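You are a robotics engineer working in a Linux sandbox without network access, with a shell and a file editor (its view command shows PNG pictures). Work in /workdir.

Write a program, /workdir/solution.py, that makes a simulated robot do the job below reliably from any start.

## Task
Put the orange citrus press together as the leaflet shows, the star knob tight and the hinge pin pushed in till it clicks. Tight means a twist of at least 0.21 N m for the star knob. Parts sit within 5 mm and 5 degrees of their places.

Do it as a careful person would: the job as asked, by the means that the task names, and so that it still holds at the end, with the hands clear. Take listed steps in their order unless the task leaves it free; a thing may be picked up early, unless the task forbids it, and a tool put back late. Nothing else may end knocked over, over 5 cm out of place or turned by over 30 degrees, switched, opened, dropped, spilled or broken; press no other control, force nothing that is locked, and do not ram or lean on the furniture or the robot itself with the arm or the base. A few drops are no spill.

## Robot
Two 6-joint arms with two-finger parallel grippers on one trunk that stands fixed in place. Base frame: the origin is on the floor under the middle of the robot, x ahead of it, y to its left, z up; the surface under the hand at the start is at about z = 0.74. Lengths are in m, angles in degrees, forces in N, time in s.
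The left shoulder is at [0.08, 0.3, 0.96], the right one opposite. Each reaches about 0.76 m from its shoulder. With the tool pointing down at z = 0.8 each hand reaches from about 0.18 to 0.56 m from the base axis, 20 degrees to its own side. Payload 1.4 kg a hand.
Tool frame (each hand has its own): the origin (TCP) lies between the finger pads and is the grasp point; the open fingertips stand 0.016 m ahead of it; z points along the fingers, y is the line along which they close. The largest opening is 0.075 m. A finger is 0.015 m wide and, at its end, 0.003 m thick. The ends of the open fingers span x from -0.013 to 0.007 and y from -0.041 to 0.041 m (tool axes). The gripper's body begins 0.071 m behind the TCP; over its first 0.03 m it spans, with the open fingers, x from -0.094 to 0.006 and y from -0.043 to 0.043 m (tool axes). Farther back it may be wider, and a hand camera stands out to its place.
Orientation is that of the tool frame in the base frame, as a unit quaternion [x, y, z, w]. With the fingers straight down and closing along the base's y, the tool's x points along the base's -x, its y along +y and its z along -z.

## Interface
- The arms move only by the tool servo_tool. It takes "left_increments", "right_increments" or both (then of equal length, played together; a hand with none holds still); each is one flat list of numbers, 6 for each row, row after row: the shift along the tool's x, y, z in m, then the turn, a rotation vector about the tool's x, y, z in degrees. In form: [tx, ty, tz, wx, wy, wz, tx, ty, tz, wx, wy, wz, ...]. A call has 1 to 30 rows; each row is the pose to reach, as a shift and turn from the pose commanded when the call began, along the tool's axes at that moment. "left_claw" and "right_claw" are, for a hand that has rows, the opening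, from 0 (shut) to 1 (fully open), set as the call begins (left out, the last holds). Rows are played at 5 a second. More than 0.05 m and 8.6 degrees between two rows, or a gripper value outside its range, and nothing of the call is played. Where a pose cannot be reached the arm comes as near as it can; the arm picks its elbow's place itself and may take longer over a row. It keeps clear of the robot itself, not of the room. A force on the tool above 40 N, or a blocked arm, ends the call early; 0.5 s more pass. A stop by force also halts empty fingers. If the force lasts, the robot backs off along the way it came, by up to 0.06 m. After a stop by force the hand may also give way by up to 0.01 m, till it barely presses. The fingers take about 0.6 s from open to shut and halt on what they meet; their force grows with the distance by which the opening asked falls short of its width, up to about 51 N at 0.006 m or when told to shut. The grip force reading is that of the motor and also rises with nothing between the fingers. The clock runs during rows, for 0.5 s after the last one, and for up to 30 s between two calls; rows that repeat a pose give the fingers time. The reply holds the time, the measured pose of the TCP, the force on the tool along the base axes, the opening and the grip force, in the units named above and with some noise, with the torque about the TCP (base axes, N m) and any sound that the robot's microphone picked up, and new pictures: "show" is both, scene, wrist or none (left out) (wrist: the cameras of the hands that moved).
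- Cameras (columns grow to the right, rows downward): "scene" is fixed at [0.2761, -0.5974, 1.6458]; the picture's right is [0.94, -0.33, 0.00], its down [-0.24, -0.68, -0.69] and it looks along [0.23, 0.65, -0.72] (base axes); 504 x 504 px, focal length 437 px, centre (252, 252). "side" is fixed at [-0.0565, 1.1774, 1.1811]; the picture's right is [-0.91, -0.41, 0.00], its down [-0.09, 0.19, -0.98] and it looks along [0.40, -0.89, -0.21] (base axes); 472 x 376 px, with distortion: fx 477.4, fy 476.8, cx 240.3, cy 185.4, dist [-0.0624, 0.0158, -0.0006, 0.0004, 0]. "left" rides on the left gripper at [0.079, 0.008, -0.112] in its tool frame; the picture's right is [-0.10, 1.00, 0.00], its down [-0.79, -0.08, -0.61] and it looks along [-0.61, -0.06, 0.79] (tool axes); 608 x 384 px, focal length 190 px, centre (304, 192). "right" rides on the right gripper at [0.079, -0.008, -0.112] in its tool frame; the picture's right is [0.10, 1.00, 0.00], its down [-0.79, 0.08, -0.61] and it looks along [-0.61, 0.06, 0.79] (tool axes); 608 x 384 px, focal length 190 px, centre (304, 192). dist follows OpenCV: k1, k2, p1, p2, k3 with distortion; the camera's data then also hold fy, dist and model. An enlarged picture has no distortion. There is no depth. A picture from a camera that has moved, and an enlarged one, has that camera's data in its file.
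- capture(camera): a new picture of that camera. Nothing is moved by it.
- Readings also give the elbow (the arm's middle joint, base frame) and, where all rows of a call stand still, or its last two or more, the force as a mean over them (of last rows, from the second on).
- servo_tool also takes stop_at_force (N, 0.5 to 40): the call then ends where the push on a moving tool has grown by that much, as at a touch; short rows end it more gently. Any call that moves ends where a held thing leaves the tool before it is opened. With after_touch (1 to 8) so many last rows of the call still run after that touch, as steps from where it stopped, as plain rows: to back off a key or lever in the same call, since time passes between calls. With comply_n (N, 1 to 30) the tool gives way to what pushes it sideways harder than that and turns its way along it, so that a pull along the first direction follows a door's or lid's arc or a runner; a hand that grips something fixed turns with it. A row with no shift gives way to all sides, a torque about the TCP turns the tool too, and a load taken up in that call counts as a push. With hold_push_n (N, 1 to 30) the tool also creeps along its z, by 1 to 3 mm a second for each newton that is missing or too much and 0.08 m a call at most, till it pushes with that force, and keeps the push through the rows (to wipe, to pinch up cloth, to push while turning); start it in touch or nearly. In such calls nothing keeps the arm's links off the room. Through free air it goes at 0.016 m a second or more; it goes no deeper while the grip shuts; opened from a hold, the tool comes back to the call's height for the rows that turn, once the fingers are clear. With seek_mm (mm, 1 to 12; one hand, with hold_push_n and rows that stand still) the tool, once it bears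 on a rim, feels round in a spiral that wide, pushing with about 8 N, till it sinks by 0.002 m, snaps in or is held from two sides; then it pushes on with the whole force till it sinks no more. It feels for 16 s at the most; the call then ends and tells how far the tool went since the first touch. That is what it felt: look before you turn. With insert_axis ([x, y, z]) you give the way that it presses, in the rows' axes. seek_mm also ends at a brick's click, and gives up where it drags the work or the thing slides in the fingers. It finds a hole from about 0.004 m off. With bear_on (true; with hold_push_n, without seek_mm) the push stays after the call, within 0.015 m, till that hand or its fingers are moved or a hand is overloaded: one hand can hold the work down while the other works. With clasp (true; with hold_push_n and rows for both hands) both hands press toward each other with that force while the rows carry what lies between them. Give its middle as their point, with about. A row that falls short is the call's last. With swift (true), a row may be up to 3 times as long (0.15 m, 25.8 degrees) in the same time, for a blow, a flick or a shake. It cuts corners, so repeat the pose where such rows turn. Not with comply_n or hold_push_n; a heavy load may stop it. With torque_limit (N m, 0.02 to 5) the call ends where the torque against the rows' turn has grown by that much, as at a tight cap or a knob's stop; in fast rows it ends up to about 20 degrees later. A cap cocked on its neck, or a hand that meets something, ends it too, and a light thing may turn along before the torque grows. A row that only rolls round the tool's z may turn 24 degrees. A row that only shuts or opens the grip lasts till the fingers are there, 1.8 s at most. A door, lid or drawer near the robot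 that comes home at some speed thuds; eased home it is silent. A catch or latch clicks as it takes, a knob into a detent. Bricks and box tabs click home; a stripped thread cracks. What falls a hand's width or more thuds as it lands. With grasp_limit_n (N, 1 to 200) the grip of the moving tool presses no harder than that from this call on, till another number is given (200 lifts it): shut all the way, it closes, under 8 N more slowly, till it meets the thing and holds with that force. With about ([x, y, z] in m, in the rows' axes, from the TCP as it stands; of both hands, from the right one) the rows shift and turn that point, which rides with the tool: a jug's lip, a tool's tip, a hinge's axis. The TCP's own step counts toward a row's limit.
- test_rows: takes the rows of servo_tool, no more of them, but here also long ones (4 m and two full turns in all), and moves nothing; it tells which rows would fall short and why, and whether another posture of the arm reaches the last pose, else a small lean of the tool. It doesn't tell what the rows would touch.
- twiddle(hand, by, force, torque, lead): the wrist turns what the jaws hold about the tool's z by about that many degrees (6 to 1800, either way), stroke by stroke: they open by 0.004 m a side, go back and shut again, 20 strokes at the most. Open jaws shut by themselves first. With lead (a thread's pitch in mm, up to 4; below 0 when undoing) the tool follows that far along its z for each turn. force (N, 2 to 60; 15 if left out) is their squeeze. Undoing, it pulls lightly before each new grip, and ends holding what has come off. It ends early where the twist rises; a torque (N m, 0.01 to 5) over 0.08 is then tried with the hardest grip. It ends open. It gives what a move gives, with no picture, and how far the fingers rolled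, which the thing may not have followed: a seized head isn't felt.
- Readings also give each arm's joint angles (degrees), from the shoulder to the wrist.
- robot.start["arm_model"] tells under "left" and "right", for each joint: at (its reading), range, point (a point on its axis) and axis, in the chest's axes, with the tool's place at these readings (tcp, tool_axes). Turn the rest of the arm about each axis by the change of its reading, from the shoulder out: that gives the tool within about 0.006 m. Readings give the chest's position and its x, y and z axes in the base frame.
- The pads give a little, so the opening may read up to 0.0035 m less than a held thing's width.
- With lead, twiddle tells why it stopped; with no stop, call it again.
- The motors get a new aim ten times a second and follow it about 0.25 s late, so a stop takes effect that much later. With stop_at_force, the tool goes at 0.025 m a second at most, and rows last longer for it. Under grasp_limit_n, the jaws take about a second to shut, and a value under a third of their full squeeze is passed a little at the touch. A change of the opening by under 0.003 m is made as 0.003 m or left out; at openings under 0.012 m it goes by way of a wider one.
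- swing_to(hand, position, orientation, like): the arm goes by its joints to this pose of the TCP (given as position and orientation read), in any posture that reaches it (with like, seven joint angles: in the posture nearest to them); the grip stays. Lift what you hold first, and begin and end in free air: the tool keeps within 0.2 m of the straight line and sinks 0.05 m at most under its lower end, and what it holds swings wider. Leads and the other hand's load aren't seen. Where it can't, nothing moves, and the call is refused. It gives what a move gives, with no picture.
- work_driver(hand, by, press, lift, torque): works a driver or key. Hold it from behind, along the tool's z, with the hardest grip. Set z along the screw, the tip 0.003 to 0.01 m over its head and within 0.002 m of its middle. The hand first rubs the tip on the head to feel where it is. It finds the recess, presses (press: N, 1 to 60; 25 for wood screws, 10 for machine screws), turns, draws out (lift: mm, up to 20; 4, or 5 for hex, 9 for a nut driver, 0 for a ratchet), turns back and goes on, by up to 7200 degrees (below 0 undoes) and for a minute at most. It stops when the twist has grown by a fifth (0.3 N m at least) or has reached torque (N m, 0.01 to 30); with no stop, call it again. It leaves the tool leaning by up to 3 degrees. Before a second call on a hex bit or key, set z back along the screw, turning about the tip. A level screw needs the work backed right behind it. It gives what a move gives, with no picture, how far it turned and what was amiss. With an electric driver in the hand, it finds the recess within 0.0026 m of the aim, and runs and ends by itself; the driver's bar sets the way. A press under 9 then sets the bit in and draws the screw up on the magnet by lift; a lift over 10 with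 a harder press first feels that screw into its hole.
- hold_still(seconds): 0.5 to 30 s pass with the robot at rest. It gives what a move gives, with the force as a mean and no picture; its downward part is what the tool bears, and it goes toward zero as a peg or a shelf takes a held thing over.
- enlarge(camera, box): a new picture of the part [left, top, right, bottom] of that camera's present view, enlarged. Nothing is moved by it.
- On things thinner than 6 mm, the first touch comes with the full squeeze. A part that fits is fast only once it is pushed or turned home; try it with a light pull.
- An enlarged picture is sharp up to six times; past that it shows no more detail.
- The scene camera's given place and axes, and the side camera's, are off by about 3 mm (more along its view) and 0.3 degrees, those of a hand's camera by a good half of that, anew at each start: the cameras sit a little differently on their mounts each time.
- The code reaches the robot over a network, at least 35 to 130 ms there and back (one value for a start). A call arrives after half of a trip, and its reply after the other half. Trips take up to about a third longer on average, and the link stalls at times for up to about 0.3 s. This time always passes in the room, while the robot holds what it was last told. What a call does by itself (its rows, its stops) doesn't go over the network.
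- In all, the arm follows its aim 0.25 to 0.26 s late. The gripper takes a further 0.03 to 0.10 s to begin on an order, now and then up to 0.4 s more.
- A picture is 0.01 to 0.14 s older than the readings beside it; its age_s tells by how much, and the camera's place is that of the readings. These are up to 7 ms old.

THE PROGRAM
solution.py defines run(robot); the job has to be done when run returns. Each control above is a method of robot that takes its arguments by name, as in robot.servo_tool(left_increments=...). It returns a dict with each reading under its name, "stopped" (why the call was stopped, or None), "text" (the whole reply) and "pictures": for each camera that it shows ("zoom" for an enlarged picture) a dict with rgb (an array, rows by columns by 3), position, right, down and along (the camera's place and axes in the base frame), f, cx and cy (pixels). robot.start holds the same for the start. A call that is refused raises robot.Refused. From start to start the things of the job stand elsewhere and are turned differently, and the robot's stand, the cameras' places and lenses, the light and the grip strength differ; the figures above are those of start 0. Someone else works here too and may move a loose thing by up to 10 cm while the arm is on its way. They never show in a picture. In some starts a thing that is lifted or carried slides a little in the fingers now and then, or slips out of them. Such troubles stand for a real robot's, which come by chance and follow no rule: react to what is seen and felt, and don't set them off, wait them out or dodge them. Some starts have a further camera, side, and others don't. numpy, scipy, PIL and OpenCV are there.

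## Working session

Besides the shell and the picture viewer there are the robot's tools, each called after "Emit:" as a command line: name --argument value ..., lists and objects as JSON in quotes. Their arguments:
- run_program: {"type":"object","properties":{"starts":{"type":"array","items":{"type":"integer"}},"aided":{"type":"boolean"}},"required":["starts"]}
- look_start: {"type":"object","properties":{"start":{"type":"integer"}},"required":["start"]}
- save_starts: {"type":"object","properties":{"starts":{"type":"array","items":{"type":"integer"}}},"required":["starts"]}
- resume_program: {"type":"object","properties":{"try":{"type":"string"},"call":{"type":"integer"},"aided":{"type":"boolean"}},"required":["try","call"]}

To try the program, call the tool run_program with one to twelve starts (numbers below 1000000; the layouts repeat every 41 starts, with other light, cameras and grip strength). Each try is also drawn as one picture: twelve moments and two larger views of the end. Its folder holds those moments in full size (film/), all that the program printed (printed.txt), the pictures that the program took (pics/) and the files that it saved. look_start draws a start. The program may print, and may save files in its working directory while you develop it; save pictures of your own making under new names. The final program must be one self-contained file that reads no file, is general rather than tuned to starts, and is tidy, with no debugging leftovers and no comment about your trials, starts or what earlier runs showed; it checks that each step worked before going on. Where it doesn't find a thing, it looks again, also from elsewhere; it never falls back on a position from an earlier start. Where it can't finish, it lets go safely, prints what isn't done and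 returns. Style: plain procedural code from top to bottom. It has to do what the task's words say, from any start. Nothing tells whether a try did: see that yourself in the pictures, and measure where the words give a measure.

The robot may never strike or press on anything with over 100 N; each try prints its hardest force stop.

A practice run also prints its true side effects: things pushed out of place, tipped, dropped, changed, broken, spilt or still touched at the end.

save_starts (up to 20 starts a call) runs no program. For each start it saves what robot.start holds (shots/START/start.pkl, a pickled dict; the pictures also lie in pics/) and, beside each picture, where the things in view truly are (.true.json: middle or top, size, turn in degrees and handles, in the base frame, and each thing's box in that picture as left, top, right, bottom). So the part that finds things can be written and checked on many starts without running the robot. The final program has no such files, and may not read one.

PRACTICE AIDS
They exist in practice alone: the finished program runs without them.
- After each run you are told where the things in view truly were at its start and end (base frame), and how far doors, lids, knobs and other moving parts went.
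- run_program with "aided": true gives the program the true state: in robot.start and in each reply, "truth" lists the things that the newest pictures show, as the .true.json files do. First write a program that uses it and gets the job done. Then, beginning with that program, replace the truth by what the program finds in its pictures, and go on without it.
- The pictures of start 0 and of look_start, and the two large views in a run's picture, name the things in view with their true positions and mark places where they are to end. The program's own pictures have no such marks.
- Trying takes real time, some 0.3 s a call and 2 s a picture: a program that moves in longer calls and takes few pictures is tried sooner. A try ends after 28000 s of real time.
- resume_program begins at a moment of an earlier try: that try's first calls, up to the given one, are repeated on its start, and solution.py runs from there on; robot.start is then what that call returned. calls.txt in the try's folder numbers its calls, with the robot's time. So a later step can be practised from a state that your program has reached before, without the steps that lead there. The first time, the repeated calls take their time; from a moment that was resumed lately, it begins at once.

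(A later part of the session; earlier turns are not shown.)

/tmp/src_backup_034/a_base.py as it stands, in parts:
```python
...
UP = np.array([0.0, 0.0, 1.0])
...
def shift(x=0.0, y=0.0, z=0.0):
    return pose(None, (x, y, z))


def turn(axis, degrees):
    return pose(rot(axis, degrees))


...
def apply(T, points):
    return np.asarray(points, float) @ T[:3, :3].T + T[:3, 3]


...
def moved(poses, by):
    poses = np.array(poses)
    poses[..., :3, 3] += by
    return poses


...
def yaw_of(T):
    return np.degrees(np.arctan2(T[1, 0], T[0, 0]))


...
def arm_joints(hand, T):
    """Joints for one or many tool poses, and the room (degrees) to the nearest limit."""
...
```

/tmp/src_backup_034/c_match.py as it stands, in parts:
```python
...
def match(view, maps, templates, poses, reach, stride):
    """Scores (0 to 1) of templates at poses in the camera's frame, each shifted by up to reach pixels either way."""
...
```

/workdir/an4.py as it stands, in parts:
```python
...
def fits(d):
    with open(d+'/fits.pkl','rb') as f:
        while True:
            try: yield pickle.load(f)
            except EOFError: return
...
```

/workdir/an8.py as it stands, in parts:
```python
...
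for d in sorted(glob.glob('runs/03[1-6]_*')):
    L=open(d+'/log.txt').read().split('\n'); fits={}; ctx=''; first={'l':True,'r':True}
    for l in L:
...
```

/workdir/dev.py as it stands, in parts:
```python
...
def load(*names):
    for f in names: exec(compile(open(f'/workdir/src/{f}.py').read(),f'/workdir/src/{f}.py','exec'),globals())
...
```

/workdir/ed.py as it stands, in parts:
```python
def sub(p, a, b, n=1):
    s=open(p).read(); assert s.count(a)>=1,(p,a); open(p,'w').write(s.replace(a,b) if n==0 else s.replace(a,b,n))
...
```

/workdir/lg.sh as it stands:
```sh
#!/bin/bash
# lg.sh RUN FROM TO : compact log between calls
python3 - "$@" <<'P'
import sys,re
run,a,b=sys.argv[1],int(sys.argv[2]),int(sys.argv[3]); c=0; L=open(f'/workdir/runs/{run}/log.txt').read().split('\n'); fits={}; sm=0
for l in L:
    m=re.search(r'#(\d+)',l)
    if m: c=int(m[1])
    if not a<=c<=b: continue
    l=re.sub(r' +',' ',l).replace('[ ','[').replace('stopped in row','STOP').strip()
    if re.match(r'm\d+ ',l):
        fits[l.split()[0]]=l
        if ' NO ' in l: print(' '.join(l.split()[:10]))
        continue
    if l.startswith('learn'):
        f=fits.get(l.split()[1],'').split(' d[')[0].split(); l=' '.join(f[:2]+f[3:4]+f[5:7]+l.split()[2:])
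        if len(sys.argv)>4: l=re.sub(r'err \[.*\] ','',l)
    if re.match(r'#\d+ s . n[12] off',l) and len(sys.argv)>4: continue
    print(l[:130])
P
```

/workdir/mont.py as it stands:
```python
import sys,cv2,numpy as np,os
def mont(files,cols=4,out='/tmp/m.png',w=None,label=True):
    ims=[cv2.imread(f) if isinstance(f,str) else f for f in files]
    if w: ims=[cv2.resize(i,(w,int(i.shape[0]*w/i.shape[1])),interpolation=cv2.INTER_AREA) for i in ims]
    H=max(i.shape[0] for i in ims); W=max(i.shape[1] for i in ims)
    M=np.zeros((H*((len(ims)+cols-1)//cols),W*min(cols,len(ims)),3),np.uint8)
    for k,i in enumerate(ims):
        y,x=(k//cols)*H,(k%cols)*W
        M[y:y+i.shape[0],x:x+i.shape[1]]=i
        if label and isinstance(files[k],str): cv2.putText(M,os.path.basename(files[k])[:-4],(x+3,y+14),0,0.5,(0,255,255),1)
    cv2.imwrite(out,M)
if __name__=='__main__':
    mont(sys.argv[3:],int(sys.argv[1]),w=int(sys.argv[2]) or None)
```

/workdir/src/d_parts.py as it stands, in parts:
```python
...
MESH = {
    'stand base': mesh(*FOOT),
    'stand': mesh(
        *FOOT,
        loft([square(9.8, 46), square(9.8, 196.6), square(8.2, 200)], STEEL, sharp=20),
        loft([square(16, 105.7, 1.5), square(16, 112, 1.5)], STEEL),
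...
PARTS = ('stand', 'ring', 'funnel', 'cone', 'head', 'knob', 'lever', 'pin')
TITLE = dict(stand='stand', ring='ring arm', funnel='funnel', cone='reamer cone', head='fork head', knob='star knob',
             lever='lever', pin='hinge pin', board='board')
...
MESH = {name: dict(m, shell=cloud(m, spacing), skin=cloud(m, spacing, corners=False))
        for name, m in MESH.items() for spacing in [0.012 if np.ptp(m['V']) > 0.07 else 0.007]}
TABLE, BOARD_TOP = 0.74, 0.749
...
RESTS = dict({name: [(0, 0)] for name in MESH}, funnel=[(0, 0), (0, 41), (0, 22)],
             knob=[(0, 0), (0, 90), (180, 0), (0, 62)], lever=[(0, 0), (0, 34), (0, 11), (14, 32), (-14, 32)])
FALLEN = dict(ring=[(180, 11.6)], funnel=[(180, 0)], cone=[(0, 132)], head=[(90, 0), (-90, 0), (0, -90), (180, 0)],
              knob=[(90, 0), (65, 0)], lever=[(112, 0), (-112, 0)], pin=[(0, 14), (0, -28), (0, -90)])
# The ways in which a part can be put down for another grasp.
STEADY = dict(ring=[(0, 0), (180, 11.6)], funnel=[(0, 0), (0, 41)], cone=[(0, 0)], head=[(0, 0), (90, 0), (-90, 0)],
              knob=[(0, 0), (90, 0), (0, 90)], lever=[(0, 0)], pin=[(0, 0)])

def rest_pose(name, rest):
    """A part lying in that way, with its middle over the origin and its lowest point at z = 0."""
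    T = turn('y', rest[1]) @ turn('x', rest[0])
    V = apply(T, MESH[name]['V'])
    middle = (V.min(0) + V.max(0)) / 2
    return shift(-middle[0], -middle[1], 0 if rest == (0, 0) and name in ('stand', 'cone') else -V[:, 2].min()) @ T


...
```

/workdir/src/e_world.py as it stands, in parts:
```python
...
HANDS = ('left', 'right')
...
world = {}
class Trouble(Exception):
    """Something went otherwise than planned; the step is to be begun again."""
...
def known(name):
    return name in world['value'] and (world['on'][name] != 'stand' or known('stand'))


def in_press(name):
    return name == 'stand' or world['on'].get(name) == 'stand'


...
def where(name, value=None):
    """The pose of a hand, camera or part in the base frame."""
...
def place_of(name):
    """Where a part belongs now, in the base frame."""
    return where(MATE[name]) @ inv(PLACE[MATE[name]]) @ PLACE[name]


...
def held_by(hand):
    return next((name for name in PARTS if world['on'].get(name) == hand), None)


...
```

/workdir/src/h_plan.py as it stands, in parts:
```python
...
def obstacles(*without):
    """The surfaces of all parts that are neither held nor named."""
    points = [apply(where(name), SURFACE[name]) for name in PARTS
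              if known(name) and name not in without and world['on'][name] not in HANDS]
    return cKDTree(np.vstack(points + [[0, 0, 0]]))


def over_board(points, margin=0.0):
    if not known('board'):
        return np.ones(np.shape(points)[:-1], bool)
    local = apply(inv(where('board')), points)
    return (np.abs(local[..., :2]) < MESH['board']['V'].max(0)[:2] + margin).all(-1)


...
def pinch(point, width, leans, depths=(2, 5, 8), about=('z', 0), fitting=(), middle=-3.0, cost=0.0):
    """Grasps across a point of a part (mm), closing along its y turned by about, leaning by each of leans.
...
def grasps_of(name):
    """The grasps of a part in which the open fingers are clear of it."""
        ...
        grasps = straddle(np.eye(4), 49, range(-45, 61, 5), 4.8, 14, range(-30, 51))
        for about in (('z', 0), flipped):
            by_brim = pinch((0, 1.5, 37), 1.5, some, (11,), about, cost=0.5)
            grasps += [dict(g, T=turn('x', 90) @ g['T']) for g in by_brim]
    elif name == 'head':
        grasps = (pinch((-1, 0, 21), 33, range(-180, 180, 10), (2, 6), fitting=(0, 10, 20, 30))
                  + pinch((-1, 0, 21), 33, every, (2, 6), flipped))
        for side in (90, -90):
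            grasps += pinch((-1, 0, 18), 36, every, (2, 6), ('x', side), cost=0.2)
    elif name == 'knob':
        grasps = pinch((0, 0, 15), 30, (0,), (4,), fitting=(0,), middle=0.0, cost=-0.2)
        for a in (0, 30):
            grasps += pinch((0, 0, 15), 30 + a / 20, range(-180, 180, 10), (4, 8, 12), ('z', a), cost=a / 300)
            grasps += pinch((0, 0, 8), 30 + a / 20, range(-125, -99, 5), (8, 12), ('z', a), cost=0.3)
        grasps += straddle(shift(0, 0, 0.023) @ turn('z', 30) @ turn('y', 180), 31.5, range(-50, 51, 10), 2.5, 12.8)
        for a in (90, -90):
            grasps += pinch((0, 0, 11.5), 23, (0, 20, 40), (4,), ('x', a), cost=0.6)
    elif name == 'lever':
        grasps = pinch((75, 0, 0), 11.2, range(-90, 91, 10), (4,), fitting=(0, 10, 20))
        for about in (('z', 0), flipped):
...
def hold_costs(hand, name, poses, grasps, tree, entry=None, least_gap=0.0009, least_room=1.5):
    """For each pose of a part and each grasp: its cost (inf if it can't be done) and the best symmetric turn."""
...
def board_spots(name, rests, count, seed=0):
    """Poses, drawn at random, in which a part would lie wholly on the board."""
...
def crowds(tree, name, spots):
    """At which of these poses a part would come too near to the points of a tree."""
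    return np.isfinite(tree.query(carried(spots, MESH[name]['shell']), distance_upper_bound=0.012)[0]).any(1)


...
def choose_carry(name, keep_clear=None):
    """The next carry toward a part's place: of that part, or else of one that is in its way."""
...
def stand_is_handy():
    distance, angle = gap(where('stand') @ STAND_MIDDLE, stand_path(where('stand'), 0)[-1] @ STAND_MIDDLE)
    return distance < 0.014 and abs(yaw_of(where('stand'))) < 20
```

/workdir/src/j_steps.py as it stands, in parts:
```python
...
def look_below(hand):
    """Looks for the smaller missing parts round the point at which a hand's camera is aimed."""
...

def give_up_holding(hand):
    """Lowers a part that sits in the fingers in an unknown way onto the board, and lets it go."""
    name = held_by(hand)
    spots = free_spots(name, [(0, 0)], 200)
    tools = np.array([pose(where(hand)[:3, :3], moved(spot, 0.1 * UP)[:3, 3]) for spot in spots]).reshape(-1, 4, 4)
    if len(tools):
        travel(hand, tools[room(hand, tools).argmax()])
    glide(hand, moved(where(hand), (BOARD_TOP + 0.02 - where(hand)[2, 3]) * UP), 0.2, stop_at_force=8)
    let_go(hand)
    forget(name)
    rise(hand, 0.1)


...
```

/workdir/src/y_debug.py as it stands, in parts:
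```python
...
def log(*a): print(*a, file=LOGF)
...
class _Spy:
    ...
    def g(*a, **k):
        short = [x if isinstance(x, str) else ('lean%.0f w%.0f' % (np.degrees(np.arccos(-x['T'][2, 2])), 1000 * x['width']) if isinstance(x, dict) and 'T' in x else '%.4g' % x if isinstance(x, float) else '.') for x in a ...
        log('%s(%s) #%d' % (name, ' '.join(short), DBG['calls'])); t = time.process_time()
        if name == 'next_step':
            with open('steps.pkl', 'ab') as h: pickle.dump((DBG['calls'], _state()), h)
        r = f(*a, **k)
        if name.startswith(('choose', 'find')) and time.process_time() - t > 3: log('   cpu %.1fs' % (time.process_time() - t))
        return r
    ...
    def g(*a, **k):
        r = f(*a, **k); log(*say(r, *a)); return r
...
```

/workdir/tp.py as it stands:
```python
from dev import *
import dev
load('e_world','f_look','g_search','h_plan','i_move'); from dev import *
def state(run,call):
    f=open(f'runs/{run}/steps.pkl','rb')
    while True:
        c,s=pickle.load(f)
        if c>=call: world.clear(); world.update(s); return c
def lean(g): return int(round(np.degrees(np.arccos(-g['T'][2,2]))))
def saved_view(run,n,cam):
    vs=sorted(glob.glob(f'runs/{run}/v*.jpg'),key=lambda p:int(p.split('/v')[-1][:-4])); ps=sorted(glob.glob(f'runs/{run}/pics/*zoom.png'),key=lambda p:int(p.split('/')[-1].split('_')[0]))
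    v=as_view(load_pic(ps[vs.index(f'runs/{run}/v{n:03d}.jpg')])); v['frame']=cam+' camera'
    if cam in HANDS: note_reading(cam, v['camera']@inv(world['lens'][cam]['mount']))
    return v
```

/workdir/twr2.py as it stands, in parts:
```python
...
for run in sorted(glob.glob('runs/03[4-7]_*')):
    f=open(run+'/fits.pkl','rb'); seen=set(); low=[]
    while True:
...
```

```bash
cd /workdir/runs/038_start499; ls v2[1-6]*.jpg | tr '\n' ' '; python3 ../../mont.py 3 520 v216.jpg v224.jpg v228.jpg v229.jpg v232.jpg v246.jpg v247.jpg v250.jpg v262.jpg
```

```text
v210.jpg v214.jpg v216.jpg v218.jpg v224.jpg v228.jpg v229.jpg v230.jpg v232.jpg v234.jpg v247.jpg v248.jpg v250.jpg v252.jpg v263.jpg v264.jpg v266.jpg v268.jpg [ WARN:0@0.013] global loadsave.cpp:275 findDecoder imread_('v246.jpg'): can't open/read file: check file path/integrity
[ WARN:0@0.015] global loadsave.cpp:275 findDecoder imread_('v262.jpg'): can't open/read file: check file path/integrity
Traceback (most recent call last):
  File "/workdir/runs/038_start499/../../mont.py", line 13, in <module>
    mont(sys.argv[3:],int(sys.argv[1]),w=int(sys.argv[2]) or None)
    ~~~~^^^^^^^^^^^^^^^^^^^^^^^^^^^^^^^^^^^^^^^^^^^^^^^^^^^^^^^^^^
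  File "/workdir/runs/038_start499/../../mont.py", line 4, in mont
    if w: ims=[cv2.resize(i,(w,int(i.shape[0]*w/i.shape[1])),interpolation=cv2.INTER_AREA) for i in ims]
                                   ^^^^^^^
AttributeError: 'NoneType' object has no attribute 'shape'
```

```bash
cd /workdir/runs/038_start499; python3 ../../mont.py 3 520 v216.jpg v229.jpg v230.jpg v232.jpg v247.jpg v250.jpg; cd ../..; cat > t499.py <<'E'
from tp import *
np.set_printoptions(precision=3,suppress=True)
for c in (230,248):
    print(state('038_start499',c)); T=where('head'); print(T); print('board',where('board')[:3,3],yaw_of(where('board')))
    for n in PARTS: print(n,where(n)[:3,3])
    grasps=grasps_of('head'); tree=obstacles('head')
    for h in HANDS:
        c,_=hold_costs(h,'head',T[None],grasps,tree,least_gap=-0.002)
        print(h,[(lean(g),round(g['width'],3),np.round(g['T'][:3,1]).astype(int).tolist(),round(x,1)) for g,x in zip(grasps,c[0]) if np.isfinite(x)])
E
python3 t499.py
```

```text
230
[[ 0.297 -0.01  -0.955  0.244]
 [-0.954  0.037 -0.298  0.144]
 [ 0.039  0.999  0.002  0.76 ]
 [ 0.     0.     0.     1.   ]]
board [ 0.371 -0.094  0.74 ] -2.978916697456048
stand [0.284 0.209 0.74 ]
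ring [0.284 0.209 0.853]
funnel [0.369 0.207 0.831]
cone [0.37  0.207 0.867]
head [0.244 0.144 0.76 ]
knob [ 0.307 -0.139  0.75 ]
lever [0.478 0.046 0.811]
pin [ 0.251 -0.043  0.759]
left [(90, 0.036, [0, 0, -1], np.float64(1.1)), (90, 0.036, [0, 0, -1], np.float64(1.2)), (90, 0.036, [0, 0, -1], np.float64(0.7)), (90, 0.036, [0, 0, -1], np.float64(0.9)), (90, 0.036, [0, 0, -1], np.float64(1.0)), (90, 0.036, [0, 0, -1], np.float64(1.1))]
right [(90, 0.036, [0, 0, 1], np.float64(4.7)), (90, 0.036, [0, 0, 1], np.float64(1.2))]
248
[[ 0.29  -0.003 -0.957  0.267]
 [-0.957  0.016 -0.29   0.071]
 [ 0.016  1.     0.002  0.768]
 [ 0.     0.     0.     1.   ]]
board [ 0.371 -0.094  0.74 ] -2.9757869291400394
stand [0.284 0.209 0.74 ]
ring [0.284 0.209 0.853]
funnel [0.369 0.207 0.831]
cone [0.37  0.207 0.867]
head [0.267 0.071 0.768]
knob [ 0.307 -0.139  0.75 ]
lever [0.478 0.046 0.811]
pin [ 0.251 -0.043  0.759]
left [(90, 0.036, [0, 0, -1], np.float64(7.5)), (90, 0.036, [0, 0, -1], np.float64(2.7)), (90, 0.036, [0, 0, -1], np.float64(0.9)), (90, 0.036, [0, 0, -1], np.float64(1.0)), (90, 0.036, [0, 0, -1], np.float64(0.6)), (90, 0.036, [0, 0, -1], np.float64(0.8)), (90, 0.036, [0, 0, -1], np.float64(0.8)), (90, 0.036, [0, 0, -1], np.float64(0.8)), (90, 0.036, [0, 0, -1], np.float64(1.1)), (90, 0.036, [0, 0, -1], np.float64(1.1))]
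right [(90, 0.036, [0, 0, 1], np.float64(0.9)), (90, 0.036, [0, 0, 1], np.float64(0.9)), (90, 0.036, [0, 0, 1], np.float64(1.1)), (90, 0.036, [0, 0, 1], np.float64(1.0)), (90, 0.036, [0, 0, 1], np.float64(6.0)), (90, 0.036, [0, 0, 1], np.float64(1.3))]
```

View /tmp/m.png

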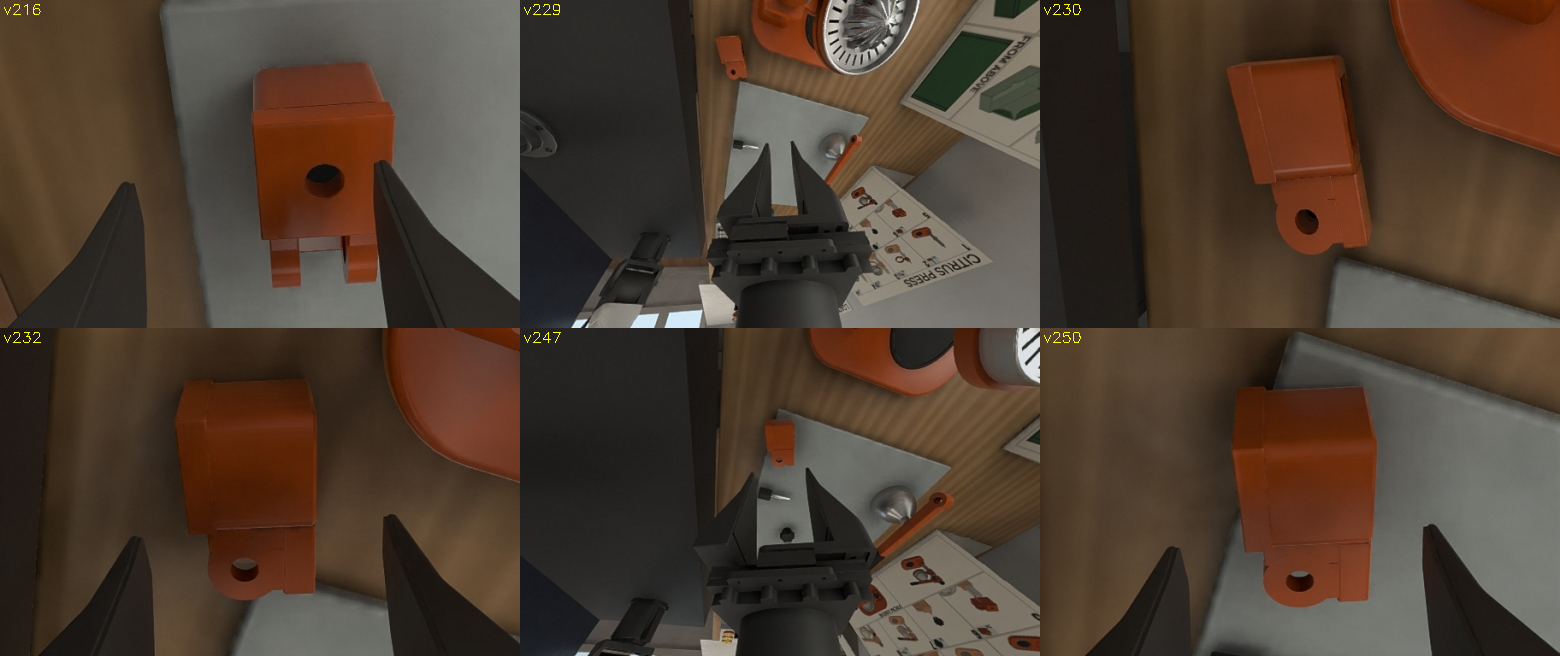

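```bash
cd /workdir; cat > tfall.py <<'E'
from tp import *
import copy,sys
names=sys.argv[2].split(',')
def state_for(run,name):
    f=open(f'runs/{run}/steps.pkl','rb'); prev=PARTS[PARTS.index(name)-1]; got=None
    while True:
        try: c,s=pickle.load(f)
        except EOFError: break
        world.clear(); world.update(s)
        if known(name) and known('stand') and known('board') and not in_press(name) and not any(held_by(h) for h in HANDS) and (in_press(prev) if prev!='stand' else stand_is_handy()): return s
dice=np.random.default_rng(int(sys.argv[3]) if len(sys.argv)>3 else 0)
for run in sys.argv[1].split(','):
    for name in names:
        s=state_for(run,name)
        if s is None: print(run,name,'no state'); continue
        for rest in FALLEN[name]+RESTS[name][:1]*0:
            out=[]
            for k in range(3):
                world.clear(); world.update(copy.deepcopy(s)); world['tried']=[]
                while True:
                    if k<2: T=board_spots(name,[rest],1,dice.integers(1e6))[0]
                    else:
                        p=where('stand')[:2,3]+dice.uniform((-0.05,-0.13),(0.15,-0.06))
                        T=shift(*p,TABLE)@turn('z',dice.uniform(0,360))@rest_pose(name,rest)
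                        if over_board(apply(T,MESH[name]['shell'])).any(): T=moved(T,0.009*UP)
                    if not crowds(obstacles(name),name,T[None])[0]: break
                world['value'][name]=T; t=time.time()
                try:
                    w=choose_carry(name); out.append('%s %s %.0fs'%(w['name'][:2],'ROUGH' if w.get('rough') else '%.1f'%w['cost'],time.time()-t))
                except Trouble as e: out.append('NONE %.0fs'%(time.time()-t))
            print(run,name,rest,out,flush=True)
E
(timeout 560 python3 tfall.py 038_start493 ring,funnel,cone,head,knob,lever,pin > /tmp/f1.txt 2>&1 &  timeout 560 python3 tfall.py 038_start501 ring,funnel,cone,head,knob,lever,pin > /tmp/f2.txt 2>&1; wait); cat /tmp/f1.txt /tmp/f2.txt
```

```text
038_start493 ring (180, 11.6) ['NONE 103s', 'NONE 101s', 'NONE 105s']
038_start493 funnel (180, 0) ['NONE 0s', 'NONE 0s', 'NONE 0s']
038_start493 cone (0, 132) ['NONE 82s', 'NONE 83s', 'NONE 0s']
038_start501 ring (180, 11.6) ['NONE 85s', 'NONE 85s', 'NONE 88s']
038_start501 funnel (180, 0) ['NONE 0s', 'NONE 0s', 'NONE 0s']
038_start501 cone (0, 132) ['NONE 0s', 'NONE 76s', 'NONE 79s']
038_start501 head (90, 0) ['he ROUGH 42s', 'he ROUGH 39s', 'he ROUGH 39s']
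```

```bash
cd /workdir; ./lg.sh 038_start495 490 600 q | grep -v " head \| knob " | cut -c1-130; ./lg.sh 038_start495 826 850 q | grep -v " head \| knob " | cut -c1-130
```

```text
m348 #494 lever sc0.56 ev26 off 24.8 0.3 0.1
slide_in(left lever .) #497
sway_in(left lever . 0.0135 0.0018) #497
#498 s l n30 16 off [0.4 -0.7 0.2] 0.3 F[5 -4 0] tq0.05 w11.2
#499 s l n30 on 16 off [0.1 -0. 1.6] 0.2 F[1 0 -1] tq-0.01 w11.2
m351 #500 lever sc0.54 ev24 off 15.2 0.6 0.3
lower(left lever .) #500
#501 s l n6 14 off [0.6 0.1 0.8] 0.3 F[3 -1 2] tq0.01 w11.2
m354 #502 lever sc0.55 ev22 off -0.3 0.7 0.4
leave(left lever) #502
#503 s l n1 on off [0.2 -0.2 0.2] 0.1 F[3 -1 2] tq-0.01 w11.2
#504 s l n3 on w=23 200 off [-0. -0.6 -0. ] 0.1 F[0 -1 1] tq0.02 w23.1
#505 s l n6 off [2.3 0.4 1.6] 0.3 F[-5 3 -3] tq-0.05 w23.1
m358 #506 lever sc0.54 ev42 off -0.4 0.7 0.7
next_step() #506
take(right pin lean0 w22) #506
#507 s l n27 off [-2.1 -3.1 -0.3] 0.5 F[0 3 2] tq0.04 w23.1
#508 s r n25 w=42 off [2.7 -1.3 2.1] 0.3 F[0 0 0] tq0.00 w42.2
m361 #509 pin~ sc0.75 ev22
m362 #511 pin sc0.76 ev21
#512 s r n6 16 off [-2.1 -1. 0.2] 0.4 F[-1 -1 2] tq0.01 w42.2
#515 s r n3 on w=0 200 off [0.7 -0.4 -0.8] 0.0 F[-3 0 1] tq0.00 w21.1
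#516 s r n1 on off [1. 0.2 0.3] 0.2 F[-3 -1 0] tq-0.02 w21.1
#517 s r n5 off [-0.6 -0.1 -2.8] 0.3 F[0 0 -2] tq0.02 w21.1
m364 #518 pin sc0.82 ev15
put_down(right pin . .) #518
#519 s r n13 off [1.3 0.4 2.4] 0.4 F[-4 -4 0] tq0.04 w21.1
m366 #520 pin sc0.70 ev13
#521 s r n4 off [-0.9 -1.2 1.2] 0.2 F[0 1 1] tq-0.04 w21.1
#522 s r n5 12 off [-0.8 -0. 2.4] 0.2 F[-4 -3 7] tq0.01 w21.1
#523 s r n1 on off [0. 0.4 0.5] 0.0 F[-2 -2 4] tq0.01 w21.1
#524 s r n3 on w=33 200 off [0.2 0. 0.9] 0.1 F[-1 1 0] tq0.04 w33.0
#525 s r n6 off [-0.6 1.2 -4.6] 0.4 F[0 0 -1] tq-0.01 w33.0
m368 #526 pin sc0.67 ev18
next_step() #526
take(left pin lean0 w22) #526
#527 s r n16 off [1.5 -0.8 -1.9] 0.3 F[3 -2 0] tq-0.02 w33.0
#528 s r n15 on off [-0.8 -0.1 0.9] 0.5 F[-2 -2 2] tq0.00 w33.0
#529 s l n21 w=42 off [-0.1 0.4 0.7] 0.2 F[-4 -2 -3] tq0.04 w42.2
#530 s l n21 on w=42 off [-2.7 2.6 -1.6] 0.3 F[0 0 1] tq0.03 w42.2
m370 #531 pin sc0.53 ev15
m372 #533 pin sc0.51 ev14
#534 s l n6 16 off [0.2 1.2 1.1] 0.4 F[1 -3 0] tq0.06 w42.2
#538 s l n3 on w=0 200 off [1.5 -1.8 2.2] 0.3 F[-3 4 1] tq-0.01 w21.3
#539 s l n1 on off [1.5 -1.1 1.8] 0.3 F[-3 3 0] tq-0.02 w21.3
#540 s l n5 off [-1.2 0.3 -3. ] 0.4 F[0 -1 -2] tq0.00 w21.3
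m374 #541 pin sc0.53 ev10
bring(left pin .) #541
#542 s l n9 off [-1. 0.8 0.6] 0.4 F[2 -4 0] tq-0.06 w21.3
m376 #543 pin sc0.61 ev14 off 111.5 37.3 20.8
#545 s l n8 off [0.4 -1.4 -0.4] 0.4 F[2 -3 -1] tq-0.05 w21.3
#546 s l n3 12 off [0. -0.6 0.7] 0.5 F[1 -3 0] tq-0.02 w21.3
line_up(left pin . 0.04) #546
m380 #547 pin sc0.63 ev10 off 41.8 0.5 1.2
m384 #550 pin sc0.64 ev11 off 40.3 0.6 0.9
slide_in(left pin .) #553
#554 s l n7 14 off [0.9 -0.5 -0.1] 0.3 F[2 -4 -1] tq0.02 w21.3
m388 #555 pin sc0.70 ev8 off 28.2 1.0 0.5
push_through(left pin .) #555
m392 #557 pin sc0.65 ev8 off 29.4 1.2 0.1
#558 s l n4 off [1.1 -9.4 1. ] 2.3 F[-1 0 2] tq-0.02 w21.3
#559 s l n4 on off [0.5 -1.8 0.6] 0.3 F[-2 3 -1] tq0.04 w21.3
m396 #560 l pin NO sc0.75 ev3 su1 co1.00 len27
m397 #560 pin~ sc0.80 ev5 off 24.3 0.7 4.5
#561 s l n5 off [-1.3 4.5 -0.9] 1.9 F[-2 -3 0] tq0.18 w21.3
m400 #563 l pin NO sc0.96 ev4 su0 co1.00 len19
m401 #563 l pin~ NO sc0.97 ev4 su0 co1.00 len17
#564 s l n4 off [1.2 -10.7 1.1] 3.5 F[-2 -1 -2] tq0.11 w21.3
#565 s l n5 on off [0.9 -1.6 -0.2] 0.5 F[-4 -1 1] tq0.20 w21.3
m404 #566 l pin NO sc0.96 ev3 su0 co1.00 len16
m405 #566 l pin~ NO sc0.96 ev4 su0 co1.00 len19
#567 s l n4 off [0.7 -6.2 1. ] 1.9 F[-2 3 -1] tq-0.05 w21.3
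m408 #569 l pin NO sc0.71 ev2 su3 co1.00 len32
m409 #569 l pin~ NO sc0.80 ev3 su3 co1.00 len36
#570 s l n4 off [0.3 -8.5 -0.1] 2.6 F[-6 -2 0] tq0.14 w21.3
#571 s l n4 on off [0. -1.1 -0. ] 0.2 F[-4 0 -1] tq0.15 w21.3
m412 #572 l pin NO sc0.94 ev2 su1 co1.00 len13
m413 #572 l pin~ NO sc0.94 ev2 su0 co1.00 len13
#573 s l n1 on off [0.4 -0.2 0.3] 0.1 F[-3 0 -1] tq0.10 w21.3
#574 s l n5 off [0.5 3.7 1. ] 1.4 F[-1 4 0] tq0.00 w21.3
line_up(left pin . 0.04) #574
m416 #575 l pin NO sc0.62 ev3 su0 co1.00 len27
m417 #575 pin~ sc0.93 ev5 off 36.8 0.6 1.4
m422 #579 l pin NO sc0.65 ev3 su1 co1.00 len34
m423 #579 pin~ sc0.67 ev5 off 41.1 3.1 8.7
#580 s l n6 off [0.5 -2.2 0.6] 0.7 F[-1 4 -1] tq-0.08 w21.3
m426 #583 pin sc0.62 ev7 off 39.8 1.2 2.1
m430 #586 pin sc0.67 ev10 off 39.5 0.5 0.8
sway_in(left pin . 0.0295 0.0025) #587
#588 s l n30 16 off [1.6 -2.8 0.7] 0.9 F[1 -2 -2] tq-0.01 w21.3
#589 s l n30 on 16 off [1.7 -6.6 0.9] 1.8 F[1 -1 -1] tq-0.03 w21.3
m434 #590 pin sc0.66 ev9 off 35.9 1.2 1.7
#591 s l n3 on off [-0.2 -1.4 0.5] 0.2 F[0 1 -1] tq-0.01 w21.3
line_up(left pin . 0.04) #592
m438 #593 pin sc0.66 ev10 off 40.5 1.4 2.1
m444 #596 pin sc0.64 ev10 off 39.6 0.5 0.7
sway_in(left pin . 0.0295 0.003) #598
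#599 s l n30 16 off [0.6 -2.7 -0.5] 1.1 F[2 -4 -2] tq0.00 w21.3
#600 s l n30 on 16 off [-0.1 -6.1 0.2] 2.0 F[2 -5 -1] tq-0.06 w21.3
m702 #826 pin sc0.67 ev15 off 91.9 73.0 36.0
#828 s l n9 off [1.1 -0.9 -0.7] 0.3 F[0 1 -2] tq0.01 w21.3
#829 s l n3 12 off [-0.2 0.6 0.5] 0.4 F[1 -4 -1] tq0.04 w21.3
line_up(left pin . 0.04) #829
m706 #830 pin sc0.57 ev11 off 40.3 0.6 1.1
m710 #835 pin sc0.51 ev10 off 39.9 1.4 0.8
slide_in(left pin .) #837
#838 s l n7 14 off [0.8 -2.2 0.3] 0.9 F[2 -6 0] tq-0.07 w21.1
m714 #839 pin sc0.52 ev8 off 30.2 1.1 1.2
push_through(left pin .) #839
m718 #842 pin sc0.50 ev8 off 32.0 1.2 1.0
#843 s l n4 off [0.9 -2. 0.8] 0.7 F[2 1 -1] tq-0.16 w21.1
#844 s l n2 on off [-0.2 -1. 0.2] 0.4 F[4 -4 -1] tq-0.11 w21.1
m723 #845 l pin~ NO sc0.67 ev2 su3 co1.00 len45
m722 #845 pin sc0.65 ev4 off 15.7 1.0 1.5
leave(left pin) #845
#846 s l n1 on off [0.4 -0.4 0.3] 0.4 F[3 -1 -2] tq-0.15 w21.1
#847 s l n3 on w=33 200 off [0.6 -0.7 0. ] 0.3 F[0 1 0] tq-0.02 w33.2
#848 s l n6 off [-1.2 4.2 -0.3] 2.1 F[1 0 -3] tq0.00 w33.2
m728 #849 pin sc0.50 ev9 off 15.7 0.3 0.6
next_step() #849
click_pin() #849
#850 s l n16 w=75 off [-0.1 0.9 3.2] 0.5 F[2 -2 1] tq-0.03 w74.6
```

```bash
cd /workdir; python3 - <<'E'
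from ed import sub
sub('src/h_plan.py','''            grasps += pinch((-1, 0, 18), 36, every, (2, 6), ('x', side), cost=0.2)
''','''            grasps += pinch((-1, 0, 18), 36, every, (2, 6), ('x', side), cost=0.2)
            slants = [lean for lean in range(-175, 180, 5) if 24 < lean % 90 < 66]
            grasps += pinch((12, 0, 20), 56.5, slants, (10,), ('z', side), cost=0.3)
''')
sub('src/d_parts.py','''STEADY = dict(ring=[(0, 0), (180, 11.6)], funnel=[(0, 0), (0, 41)], cone=[(0, 0)], head=[(0, 0), (90, 0), (-90, 0)],
              knob=[(0, 0), (90, 0), (0, 90)], lever=[(0, 0)], pin=[(0, 0)])''','''STEADY = dict(ring=[(0, 0)], funnel=[(0, 0), (0, 41)], cone=[(0, 0)], head=[(0, 0), (90, 0), (0, -90), (-90, 0)],
              knob=[(0, 0), (90, 0), (0, 90)], lever=[(0, 0)], pin=[(0, 0)])''')
E
(timeout 500 python3 tfall.py 038_start499 head,pin,lever,knob > /tmp/f1.txt 2>&1 &)
cat > tpush.py <<'E'
from tp import *
import re
np.set_printoptions(precision=1,suppress=True)
for run in sorted(glob.glob('runs/03[4-8]_*')):
    L=open(run+'/log.txt').read().split('\n')
    ks=[i for i,l in enumerate(L) if l.startswith('push_through')]
    if not ks: continue
    for l in L[ks[0]:]:
        m=re.match(r'  #(\d+) s (.) n4  off \[(.*?)\] ([\d.]+)',l)
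        if m and float(m[4])>=0 and (abs(float(m[3].split()[1]))>0):
            c=int(m[1]); nxt=L[L.index(l)+1]
            if ' on ' in nxt: break
    hand=dict(l='left',r='right')[m[2]]
    f=open(run+'/fits.pkl','rb'); last=None
    while True:
        try: n,v,name,slack,s=pickle.load(f)
        except EOFError: break
        if v['id']>=c: break
        last=s
    world.clear(); world.update(last)
    P=place_of('pin'); S=where('head')[:3,:3]; T=where('pin')
    d=1000*S.T@(T[:3,3]-P[:3,3]); ax=np.degrees(S.T@T[:3,0])
    dl=1000*S.T@(where('lever')[:3,3]-place_of('lever')[:3,3]); al=np.degrees(S.T@where('lever')[:3,0])
    tool=where(hand); q=arm_joints(hand,tool[None])[0][0]
    print(run[5:].replace('_start',':'),hand[0],'%5.1f'%float(m[3].split()[1]),'pin',d,'ax',ax[[0,2]],'lever',dl,al[1:],'tz',(S.T@tool[:3,2]).round(2)*10,'q',q[[0,4,5]].round())
E
python3 tpush.py | sort -k3 -n
```

```text
038:495 l  -9.4 pin [ -0.  -29.1  -1.2] ax [ 0.1 -0.1] lever [-0.7  0.1 -0.4] [-0.3 -0.7] tz [ 8.8 -0.  -4.8] q [-60. -50.  47.]
036:437 l  -7.8 pin [  0.6 -29.5  -0.3] ax [ 0.1 -0.8] lever [ 4.1 -0.7 -0.1] [-0.4 -1.5] tz [ 8.5  2.  -4.8] q [-51. -52.  49.]
037:489 l  -7.8 pin [  1.4 -30.5  -0.8] ax [ 0.6 -0.3] lever [ 1.1 -0.6 -1.1] [-0.2 -0.6] tz [ 8.5  1.8 -4.9] q [-52. -52.  47.]
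035:301 l  -7.6 pin [  0.1 -28.7  -0.3] ax [0.2 0.3] lever [ 0.1  0.2 -0.4] [-0.7 -0.8] tz [ 8.5  1.8 -4.9] q [-61. -56.  35.]
038:492 l  -7.4 pin [  0.3 -28.   -1. ] ax [-0.3 -0.6] lever [ 1.7  0.4 -0.5] [-0.6 -1.8] tz [ 8.5  2.2 -4.8] q [-39. -43.  65.]
034:287 l  -7.3 pin [  0.4 -28.3  -0.2] ax [-0.5 -0.4] lever [ 0.4  0.2 -0.5] [-1.  -0.9] tz [ 8.5  2.1 -4.8] q [-38. -42.  66.]
034:307 l  -7.2 pin [  0.8 -30.8  -0.8] ax [-0.3 -0.6] lever [ 1.6  0.3 -0.1] [-0.9 -1.1] tz [ 8.6  2.  -4.7] q [-51. -51.  53.]
037:435 l  -7.1 pin [  0.1 -30.2  -0.9] ax [-0.2 -0.3] lever [0.9 0.4 0.6] [-0.3 -1.1] tz [ 8.6  1.7 -4.8] q [-65. -57.  35.]
038:497 l  -7.1 pin [  0.9 -29.8  -0.8] ax [-0.  -0.4] lever [2.9 0.1 1.7] [-0.5 -2.5] tz [ 8.5  2.2 -4.8] q [-57. -54.  44.]
037:483 l  -7.0 pin [ -0.1 -29.8  -0.1] ax [-0.  -0.3] lever [ 1.1  0.1 -0.2] [-0.4 -1.2] tz [ 8.5  2.1 -4.8] q [-41. -45.  62.]
038:501 l  -7.0 pin [  0.1 -30.4  -0.5] ax [-0.8 -0.6] lever [ 1.9 -0.   0.6] [-0.4 -1.5] tz [ 8.6  0.1 -5.1] q [-72. -58.  11.]
034:305 l  -6.9 pin [  0.8 -29.9  -0.7] ax [ 0.3 -0. ] lever [0.6 0.  0.7] [-0.3 -1.4] tz [ 8.6  1.8 -4.8] q [-62. -56.  38.]
038:498 l  -6.9 pin [  0.6 -29.4  -0.7] ax [ 0.4 -0.3] lever [ 1.1  0.1 -0.4] [-0.7 -1. ] tz [ 8.5  1.8 -4.9] q [-52. -51.  49.]
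035:292 l  -6.7 pin [  0.1 -29.2   0.2] ax [-0.3 -0.6] lever [-1.  -0.3 -0.3] [ 0.  -0.1] tz [  0.   -0.4 -10. ] q [-27.   3.  64.]
038:503 l  -6.3 pin [  1.3 -28.3  -0.4] ax [-0.6 -0.5] lever [ 1.1  0.5 -0.6] [-1.  -0.9] tz [ 8.5  2.1 -4.8] q [-43. -47.  59.]
036:417 l  -6.1 pin [  0.2 -28.7  -0.2] ax [ 0.2 -0.1] lever [ 0.6  0.3 -0.4] [-0.9 -1.1] tz [ 8.5  2.  -4.8] q [-63. -57.  34.]
038:496 l  -5.9 pin [ -0.5 -30.1  -0.3] ax [-0.1  0.2] lever [ 0.9 -0.1 -0.2] [-1.7 -1.5] tz [ 8.7 -0.  -4.9] q [-61. -50.  47.]
034:300 l  -5.7 pin [  0.6 -29.    0.2] ax [-0.2 -0.2] lever [0.2 0.3 0.1] [-1.2 -1.2] tz [ 8.5  2.1 -4.8] q [-65. -59.  26.]
037:463 l  -5.7 pin [  0.8 -28.8  -0.9] ax [ 0.7 -0.6] lever [ 1.  -1.7  0.7] [ 0. -2.] tz [ 8.5  2.  -4.9] q [-46. -47.  59.]
035:310 l  -5.6 pin [ -0.7 -29.6  -0.3] ax [ 0.1 -0. ] lever [ 0.7  0.  -0.2] [-0.6 -0.8] tz [ 8.5  1.9 -4.9] q [-65. -57.  31.]
035:299 l  -5.4 pin [  0.9 -28.9  -1.1] ax [ 0.1 -0.1] lever [ 0.8  0.4 -0.4] [-0.5 -0.5] tz [ 8.5  2.  -4.8] q [-45. -46.  61.]
035:311 l  -4.9 pin [  0.1 -30.6   0.1] ax [ 0.2 -0.4] lever [ 0.1 -0.4  0.1] [-0.9 -1.3] tz [ 8.7 -0.2 -4.9] q [-70. -54.  34.]
035:315 l  -4.7 pin [  0.7 -29.8   0. ] ax [ 0.3 -0.3] lever [ 2.2 -0.6 -0.6] [-0.1 -1.3] tz [ 8.6  2.  -4.8] q [-50. -52.  51.]
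037:488 l  -4.7 pin [  0.9 -29.6  -0.4] ax [ 0.2 -0. ] lever [2.3 0.4 0.3] [-0.9 -1.7] tz [ 8.5  2.1 -4.8] q [-62. -58.  32.]
034:293 l  -4.4 pin [  0.2 -28.4  -1.2] ax [ 0.  -0.1] lever [ 1.  -0.5 -0.5] [-0.2 -1.3] tz [ 8.5  1.8 -4.9] q [-54. -52.  48.]
036:420 l  -4.4 pin [  0.  -29.   -0.5] ax [ 0.3 -0.5] lever [ 0.5 -0.4 -0.7] [-0.6 -0.7] tz [ 8.6  1.9 -4.8] q [-62. -56.  37.]
038:529 l  -4.4 pin [  0.1 -30.   -0.8] ax [ 0.2 -0.7] lever [ 1.6  0.2 -0. ] [-1.3 -1. ] tz [ 8.6  1.9 -4.8] q [-58. -56.  36.]
034:291 l  -4.2 pin [  0.1 -29.4   0.1] ax [ 0.4 -0.1] lever [ 0.  -0.2  0.1] [-0.2 -1.4] tz [ 8.7  0.  -4.9] q [-61. -50.  45.]
037:474 l  -4.1 pin [ -0.2 -28.9   0.7] ax [ 0.4 -0.1] lever [ 1.4  0.2 -0.5] [-0.4 -0.9] tz [ 8.6  1.8 -4.8] q [-66. -57.  31.]
034:302 l  -3.8 pin [  0.1 -30.6   0.3] ax [-0.2 -0.9] lever [ 0.2 -0.4 -0. ] [-0.2 -1.6] tz [  0.1  -0.3 -10. ] q [-25.   2.  66.]
035:359 l  -3.7 pin [  0.5 -30.5  -1.1] ax [ 0.2 -0.2] lever [ 0.8  0.1 -0.4] [-0.8 -1.8] tz [ 8.5  2.  -4.8] q [-50. -50.  54.]
036:418 l  -3.7 pin [ -0.4 -29.1  -1.3] ax [ 0.  -0.2] lever [0.8 0.2 0.2] [ 0.1 -0.5] tz [ 0.2  1.9 -9.8] q [-25. -10.  64.]
038:494 l  -3.7 pin [ -0.2 -29.8  -0.6] ax [-0.2 -0.2] lever [ 0.2  0.3 -0.2] [-0.8 -1.8] tz [ 0.1  1.9 -9.8] q [-30.  -9.  59.]
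035:323 l  -3.3 pin [  0.2 -30.   -0.1] ax [ 0.1 -0.6] lever [ 1.  -0.2 -0.5] [-0.5 -1.8] tz [ 8.6  1.8 -4.7] q [-52. -52.  51.]
036:436 l  -3.3 pin [  0.7 -29.1  -0.2] ax [-0.1 -0.1] lever [ 0.5  0.5 -0.2] [-0.5 -1.2] tz [ 8.6  2.  -4.8] q [-44. -48.  59.]
038:500 l  -3.2 pin [ -0.2 -29.6  -1. ] ax [ 0.1 -0.4] lever [-0.1 -0.3 -0.7] [0.8 0.8] tz [ 0.1  1.8 -9.8] q [-25. -10.  65.]
038:493 l  -3.1 pin [  0.2 -29.6   0. ] ax [-0.1 -0.6] lever [ 1.1  0.3 -0.2] [-0.8 -1.3] tz [ 8.5  2.1 -4.8] q [-59. -57.  37.]
034:308 l  -3.0 pin [  0.  -28.7  -0.7] ax [ 0.3 -0.2] lever [ 0.4  0.2 -0.3] [-0.6 -0.9] tz [ 8.5  2.2 -4.8] q [-62. -58.  31.]
036:412 l  -3.0 pin [ -0.1 -30.2  -0.6] ax [-0.2 -0.2] lever [ 1.2  0.3 -0.1] [-1.3 -1.2] tz [  0.1  -0.4 -10. ] q [-23.   2.  69.]
037:439 l  -3.0 pin [  0.8 -30.1  -0.3] ax [-0.  -0.7] lever [2.8 0.3 0.1] [-0.9 -1.4] tz [ 8.5  2.1 -4.9] q [-57. -55.  41.]
036:421 l  -2.9 pin [  1.  -30.8  -0.6] ax [ 0.4 -0.7] lever [ 1.5  0.1 -0. ] [-0.  -1.8] tz [ 8.5  1.9 -5. ] q [-45. -47.  57.]
037:480 l  -2.9 pin [ -0.2 -30.3  -0.4] ax [-0.  -0.5] lever [ 0.4  0.4 -0.2] [-0.9 -1.3] tz [ 8.6  1.8 -4.8] q [-57. -54.  45.]
034:290 l  -2.8 pin [ -0.9 -30.3   0.2] ax [ 0.3 -0.3] lever [0.3 0.4 0.2] [-0.8 -1.4] tz [ 8.7 -0.  -4.9] q [-61. -50.  46.]
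035:322 l  -2.8 pin [  0.6 -28.6  -0.6] ax [ 0.1 -0.4] lever [3.1 0.1 0.1] [-1.3 -2.1] tz [ 8.5  2.2 -4.8] q [-74. -61.  10.]
036:411 l  -2.8 pin [  0.6 -30.6  -0.4] ax [-0.1 -0.6] lever [3.3 0.1 0.6] [-0.8 -1.9] tz [ 8.6  1.9 -4.8] q [-61. -57.  36.]
037:481 l  -2.8 pin [  0.5 -29.    0.1] ax [-0.1 -0.2] lever [ 1.   0.3 -0.4] [-0.5 -1.3] tz [ 8.5  2.1 -4.9] q [-53. -52.  49.]
035:321 l  -2.7 pin [  0.2 -29.8   0.1] ax [-0.2 -0.3] lever [ 0.7 -0.4 -0.5] [-0.4 -1.4] tz [ 8.5  2.1 -4.9] q [-60. -56.  39.]
036:426 l  -2.7 pin [  0.1 -30.   -0.7] ax [ 0.3 -0.6] lever [ 0.1  0.3 -0.2] [-0.6 -1.4] tz [ 8.5  1.8 -4.9] q [-57. -53.  46.]
036:432 l  -2.7 pin [  0.5 -30.8  -0.1] ax [-0.6 -0.3] lever [ 4.2 -0.5  0.2] [-0.4 -2. ] tz [ 8.5  2.1 -4.8] q [-54. -55.  44.]
034:304 l  -2.3 pin [  0.  -30.2  -0.4] ax [-0.3 -0.6] lever [ 0.4 -0.4 -0.4] [-0.1 -0.4] tz [  0.   -0.5 -10. ] q [-14.   3.  76.]
034:306 l  -2.3 pin [ -0.  -30.2  -0.1] ax [ 0.1 -0.3] lever [ 0.4  0.3 -0.3] [-0.7 -1.9] tz [  0.1  -0.4 -10. ] q [-19.   2.  72.]
035:318 l  -2.3 pin [  0.2 -29.5   0.2] ax [ 0.6 -0.5] lever [ 0.9 -0.4 -0.1] [-0.3 -1.4] tz [ 8.5  1.9 -4.8] q [-49. -51.  53.]
037:490 l  -2.3 pin [  0.4 -29.5  -0.4] ax [-0.4  0. ] lever [ 0.4 -0.3  0.6] [-0.4 -1.1] tz [ 8.5  2.  -4.8] q [-58. -56.  38.]
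035:351 l  -2.2 pin [ -0.2 -30.1  -0.3] ax [ 0.4 -0.4] lever [ 0.4 -0.1 -0.1] [-0.  -0.8] tz [ 8.6  1.6 -4.9] q [-65. -56.  32.]
037:484 l  -2.0 pin [  0.4 -29.1   0.1] ax [-0.  0.] lever [1.  0.2 0.4] [-0.7 -1.3] tz [ 8.5  2.1 -4.8] q [-55. -55.  42.]
034:296 l  -1.5 pin [ -0.5 -30.   -0.1] ax [ 0.  -0.1] lever [ 0.6  0.1 -0.3] [-0.2 -1.2] tz [ 8.7 -0.  -4.9] q [-72. -59.   9.]
037:476 l  -0.5 pin [  0.5 -31.4  -0.4] ax [ 0.5 -0.9] lever [ 0.1 -1.1 -0. ] [-0.1 -1.2] tz [ 8.5  1.6 -4.9] q [-65. -56.  35.]
```

```bash
cd /workdir; python3 - <<'E'
from ed import sub
sub('src/j_steps.py','''        give_up_holding(hand)
        return look_below(hand)
    check_held''','''        give_up_holding(hand)
        raise Trouble('the ' + TITLE[name] + ' cannot be fitted from the way it lies')
    check_held''')
E
sleep 200; cat /tmp/f1.txt; (timeout 370 python3 tfall.py 038_start493 lever,pin,head,knob > /tmp/f2.txt 2>&1 &) ; sleep 300; cat /tmp/f1.txt /tmp/f2.txt
```

```text
038_start499 head (90, 0) ['he 14.2 5s', 'he 13.9 5s', 'he 13.6 5s']
038_start499 head (-90, 0) ['he 14.3 6s', 'he 10.1 6s', 'he 14.2 5s']
038_start499 head (0, -90) ['he ROUGH 79s', 'he ROUGH 75s', 'he ROUGH 74s']
038_start499 head (90, 0) ['he 14.2 5s', 'he 13.9 5s', 'he 13.6 5s']
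038_start499 head (-90, 0) ['he 14.3 6s', 'he 10.1 6s', 'he 14.2 5s']
038_start499 head (0, -90) ['he ROUGH 79s', 'he ROUGH 75s', 'he ROUGH 74s']
038_start493 lever (112, 0) ['le 18.1 14s', 'le 18.1 14s', 'le 18.1 14s']
038_start493 lever (-112, 0) ['le 14.8 14s', 'le 15.0 13s', 'le 14.7 14s']
038_start493 pin (0, 14) ['pi 6.6 5s', 'pi 6.8 5s', 'pi 6.7 5s']
038_start493 pin (0, -28) ['pi 6.8 5s', 'pi 7.4 5s', 'pi 11.7 5s']
```

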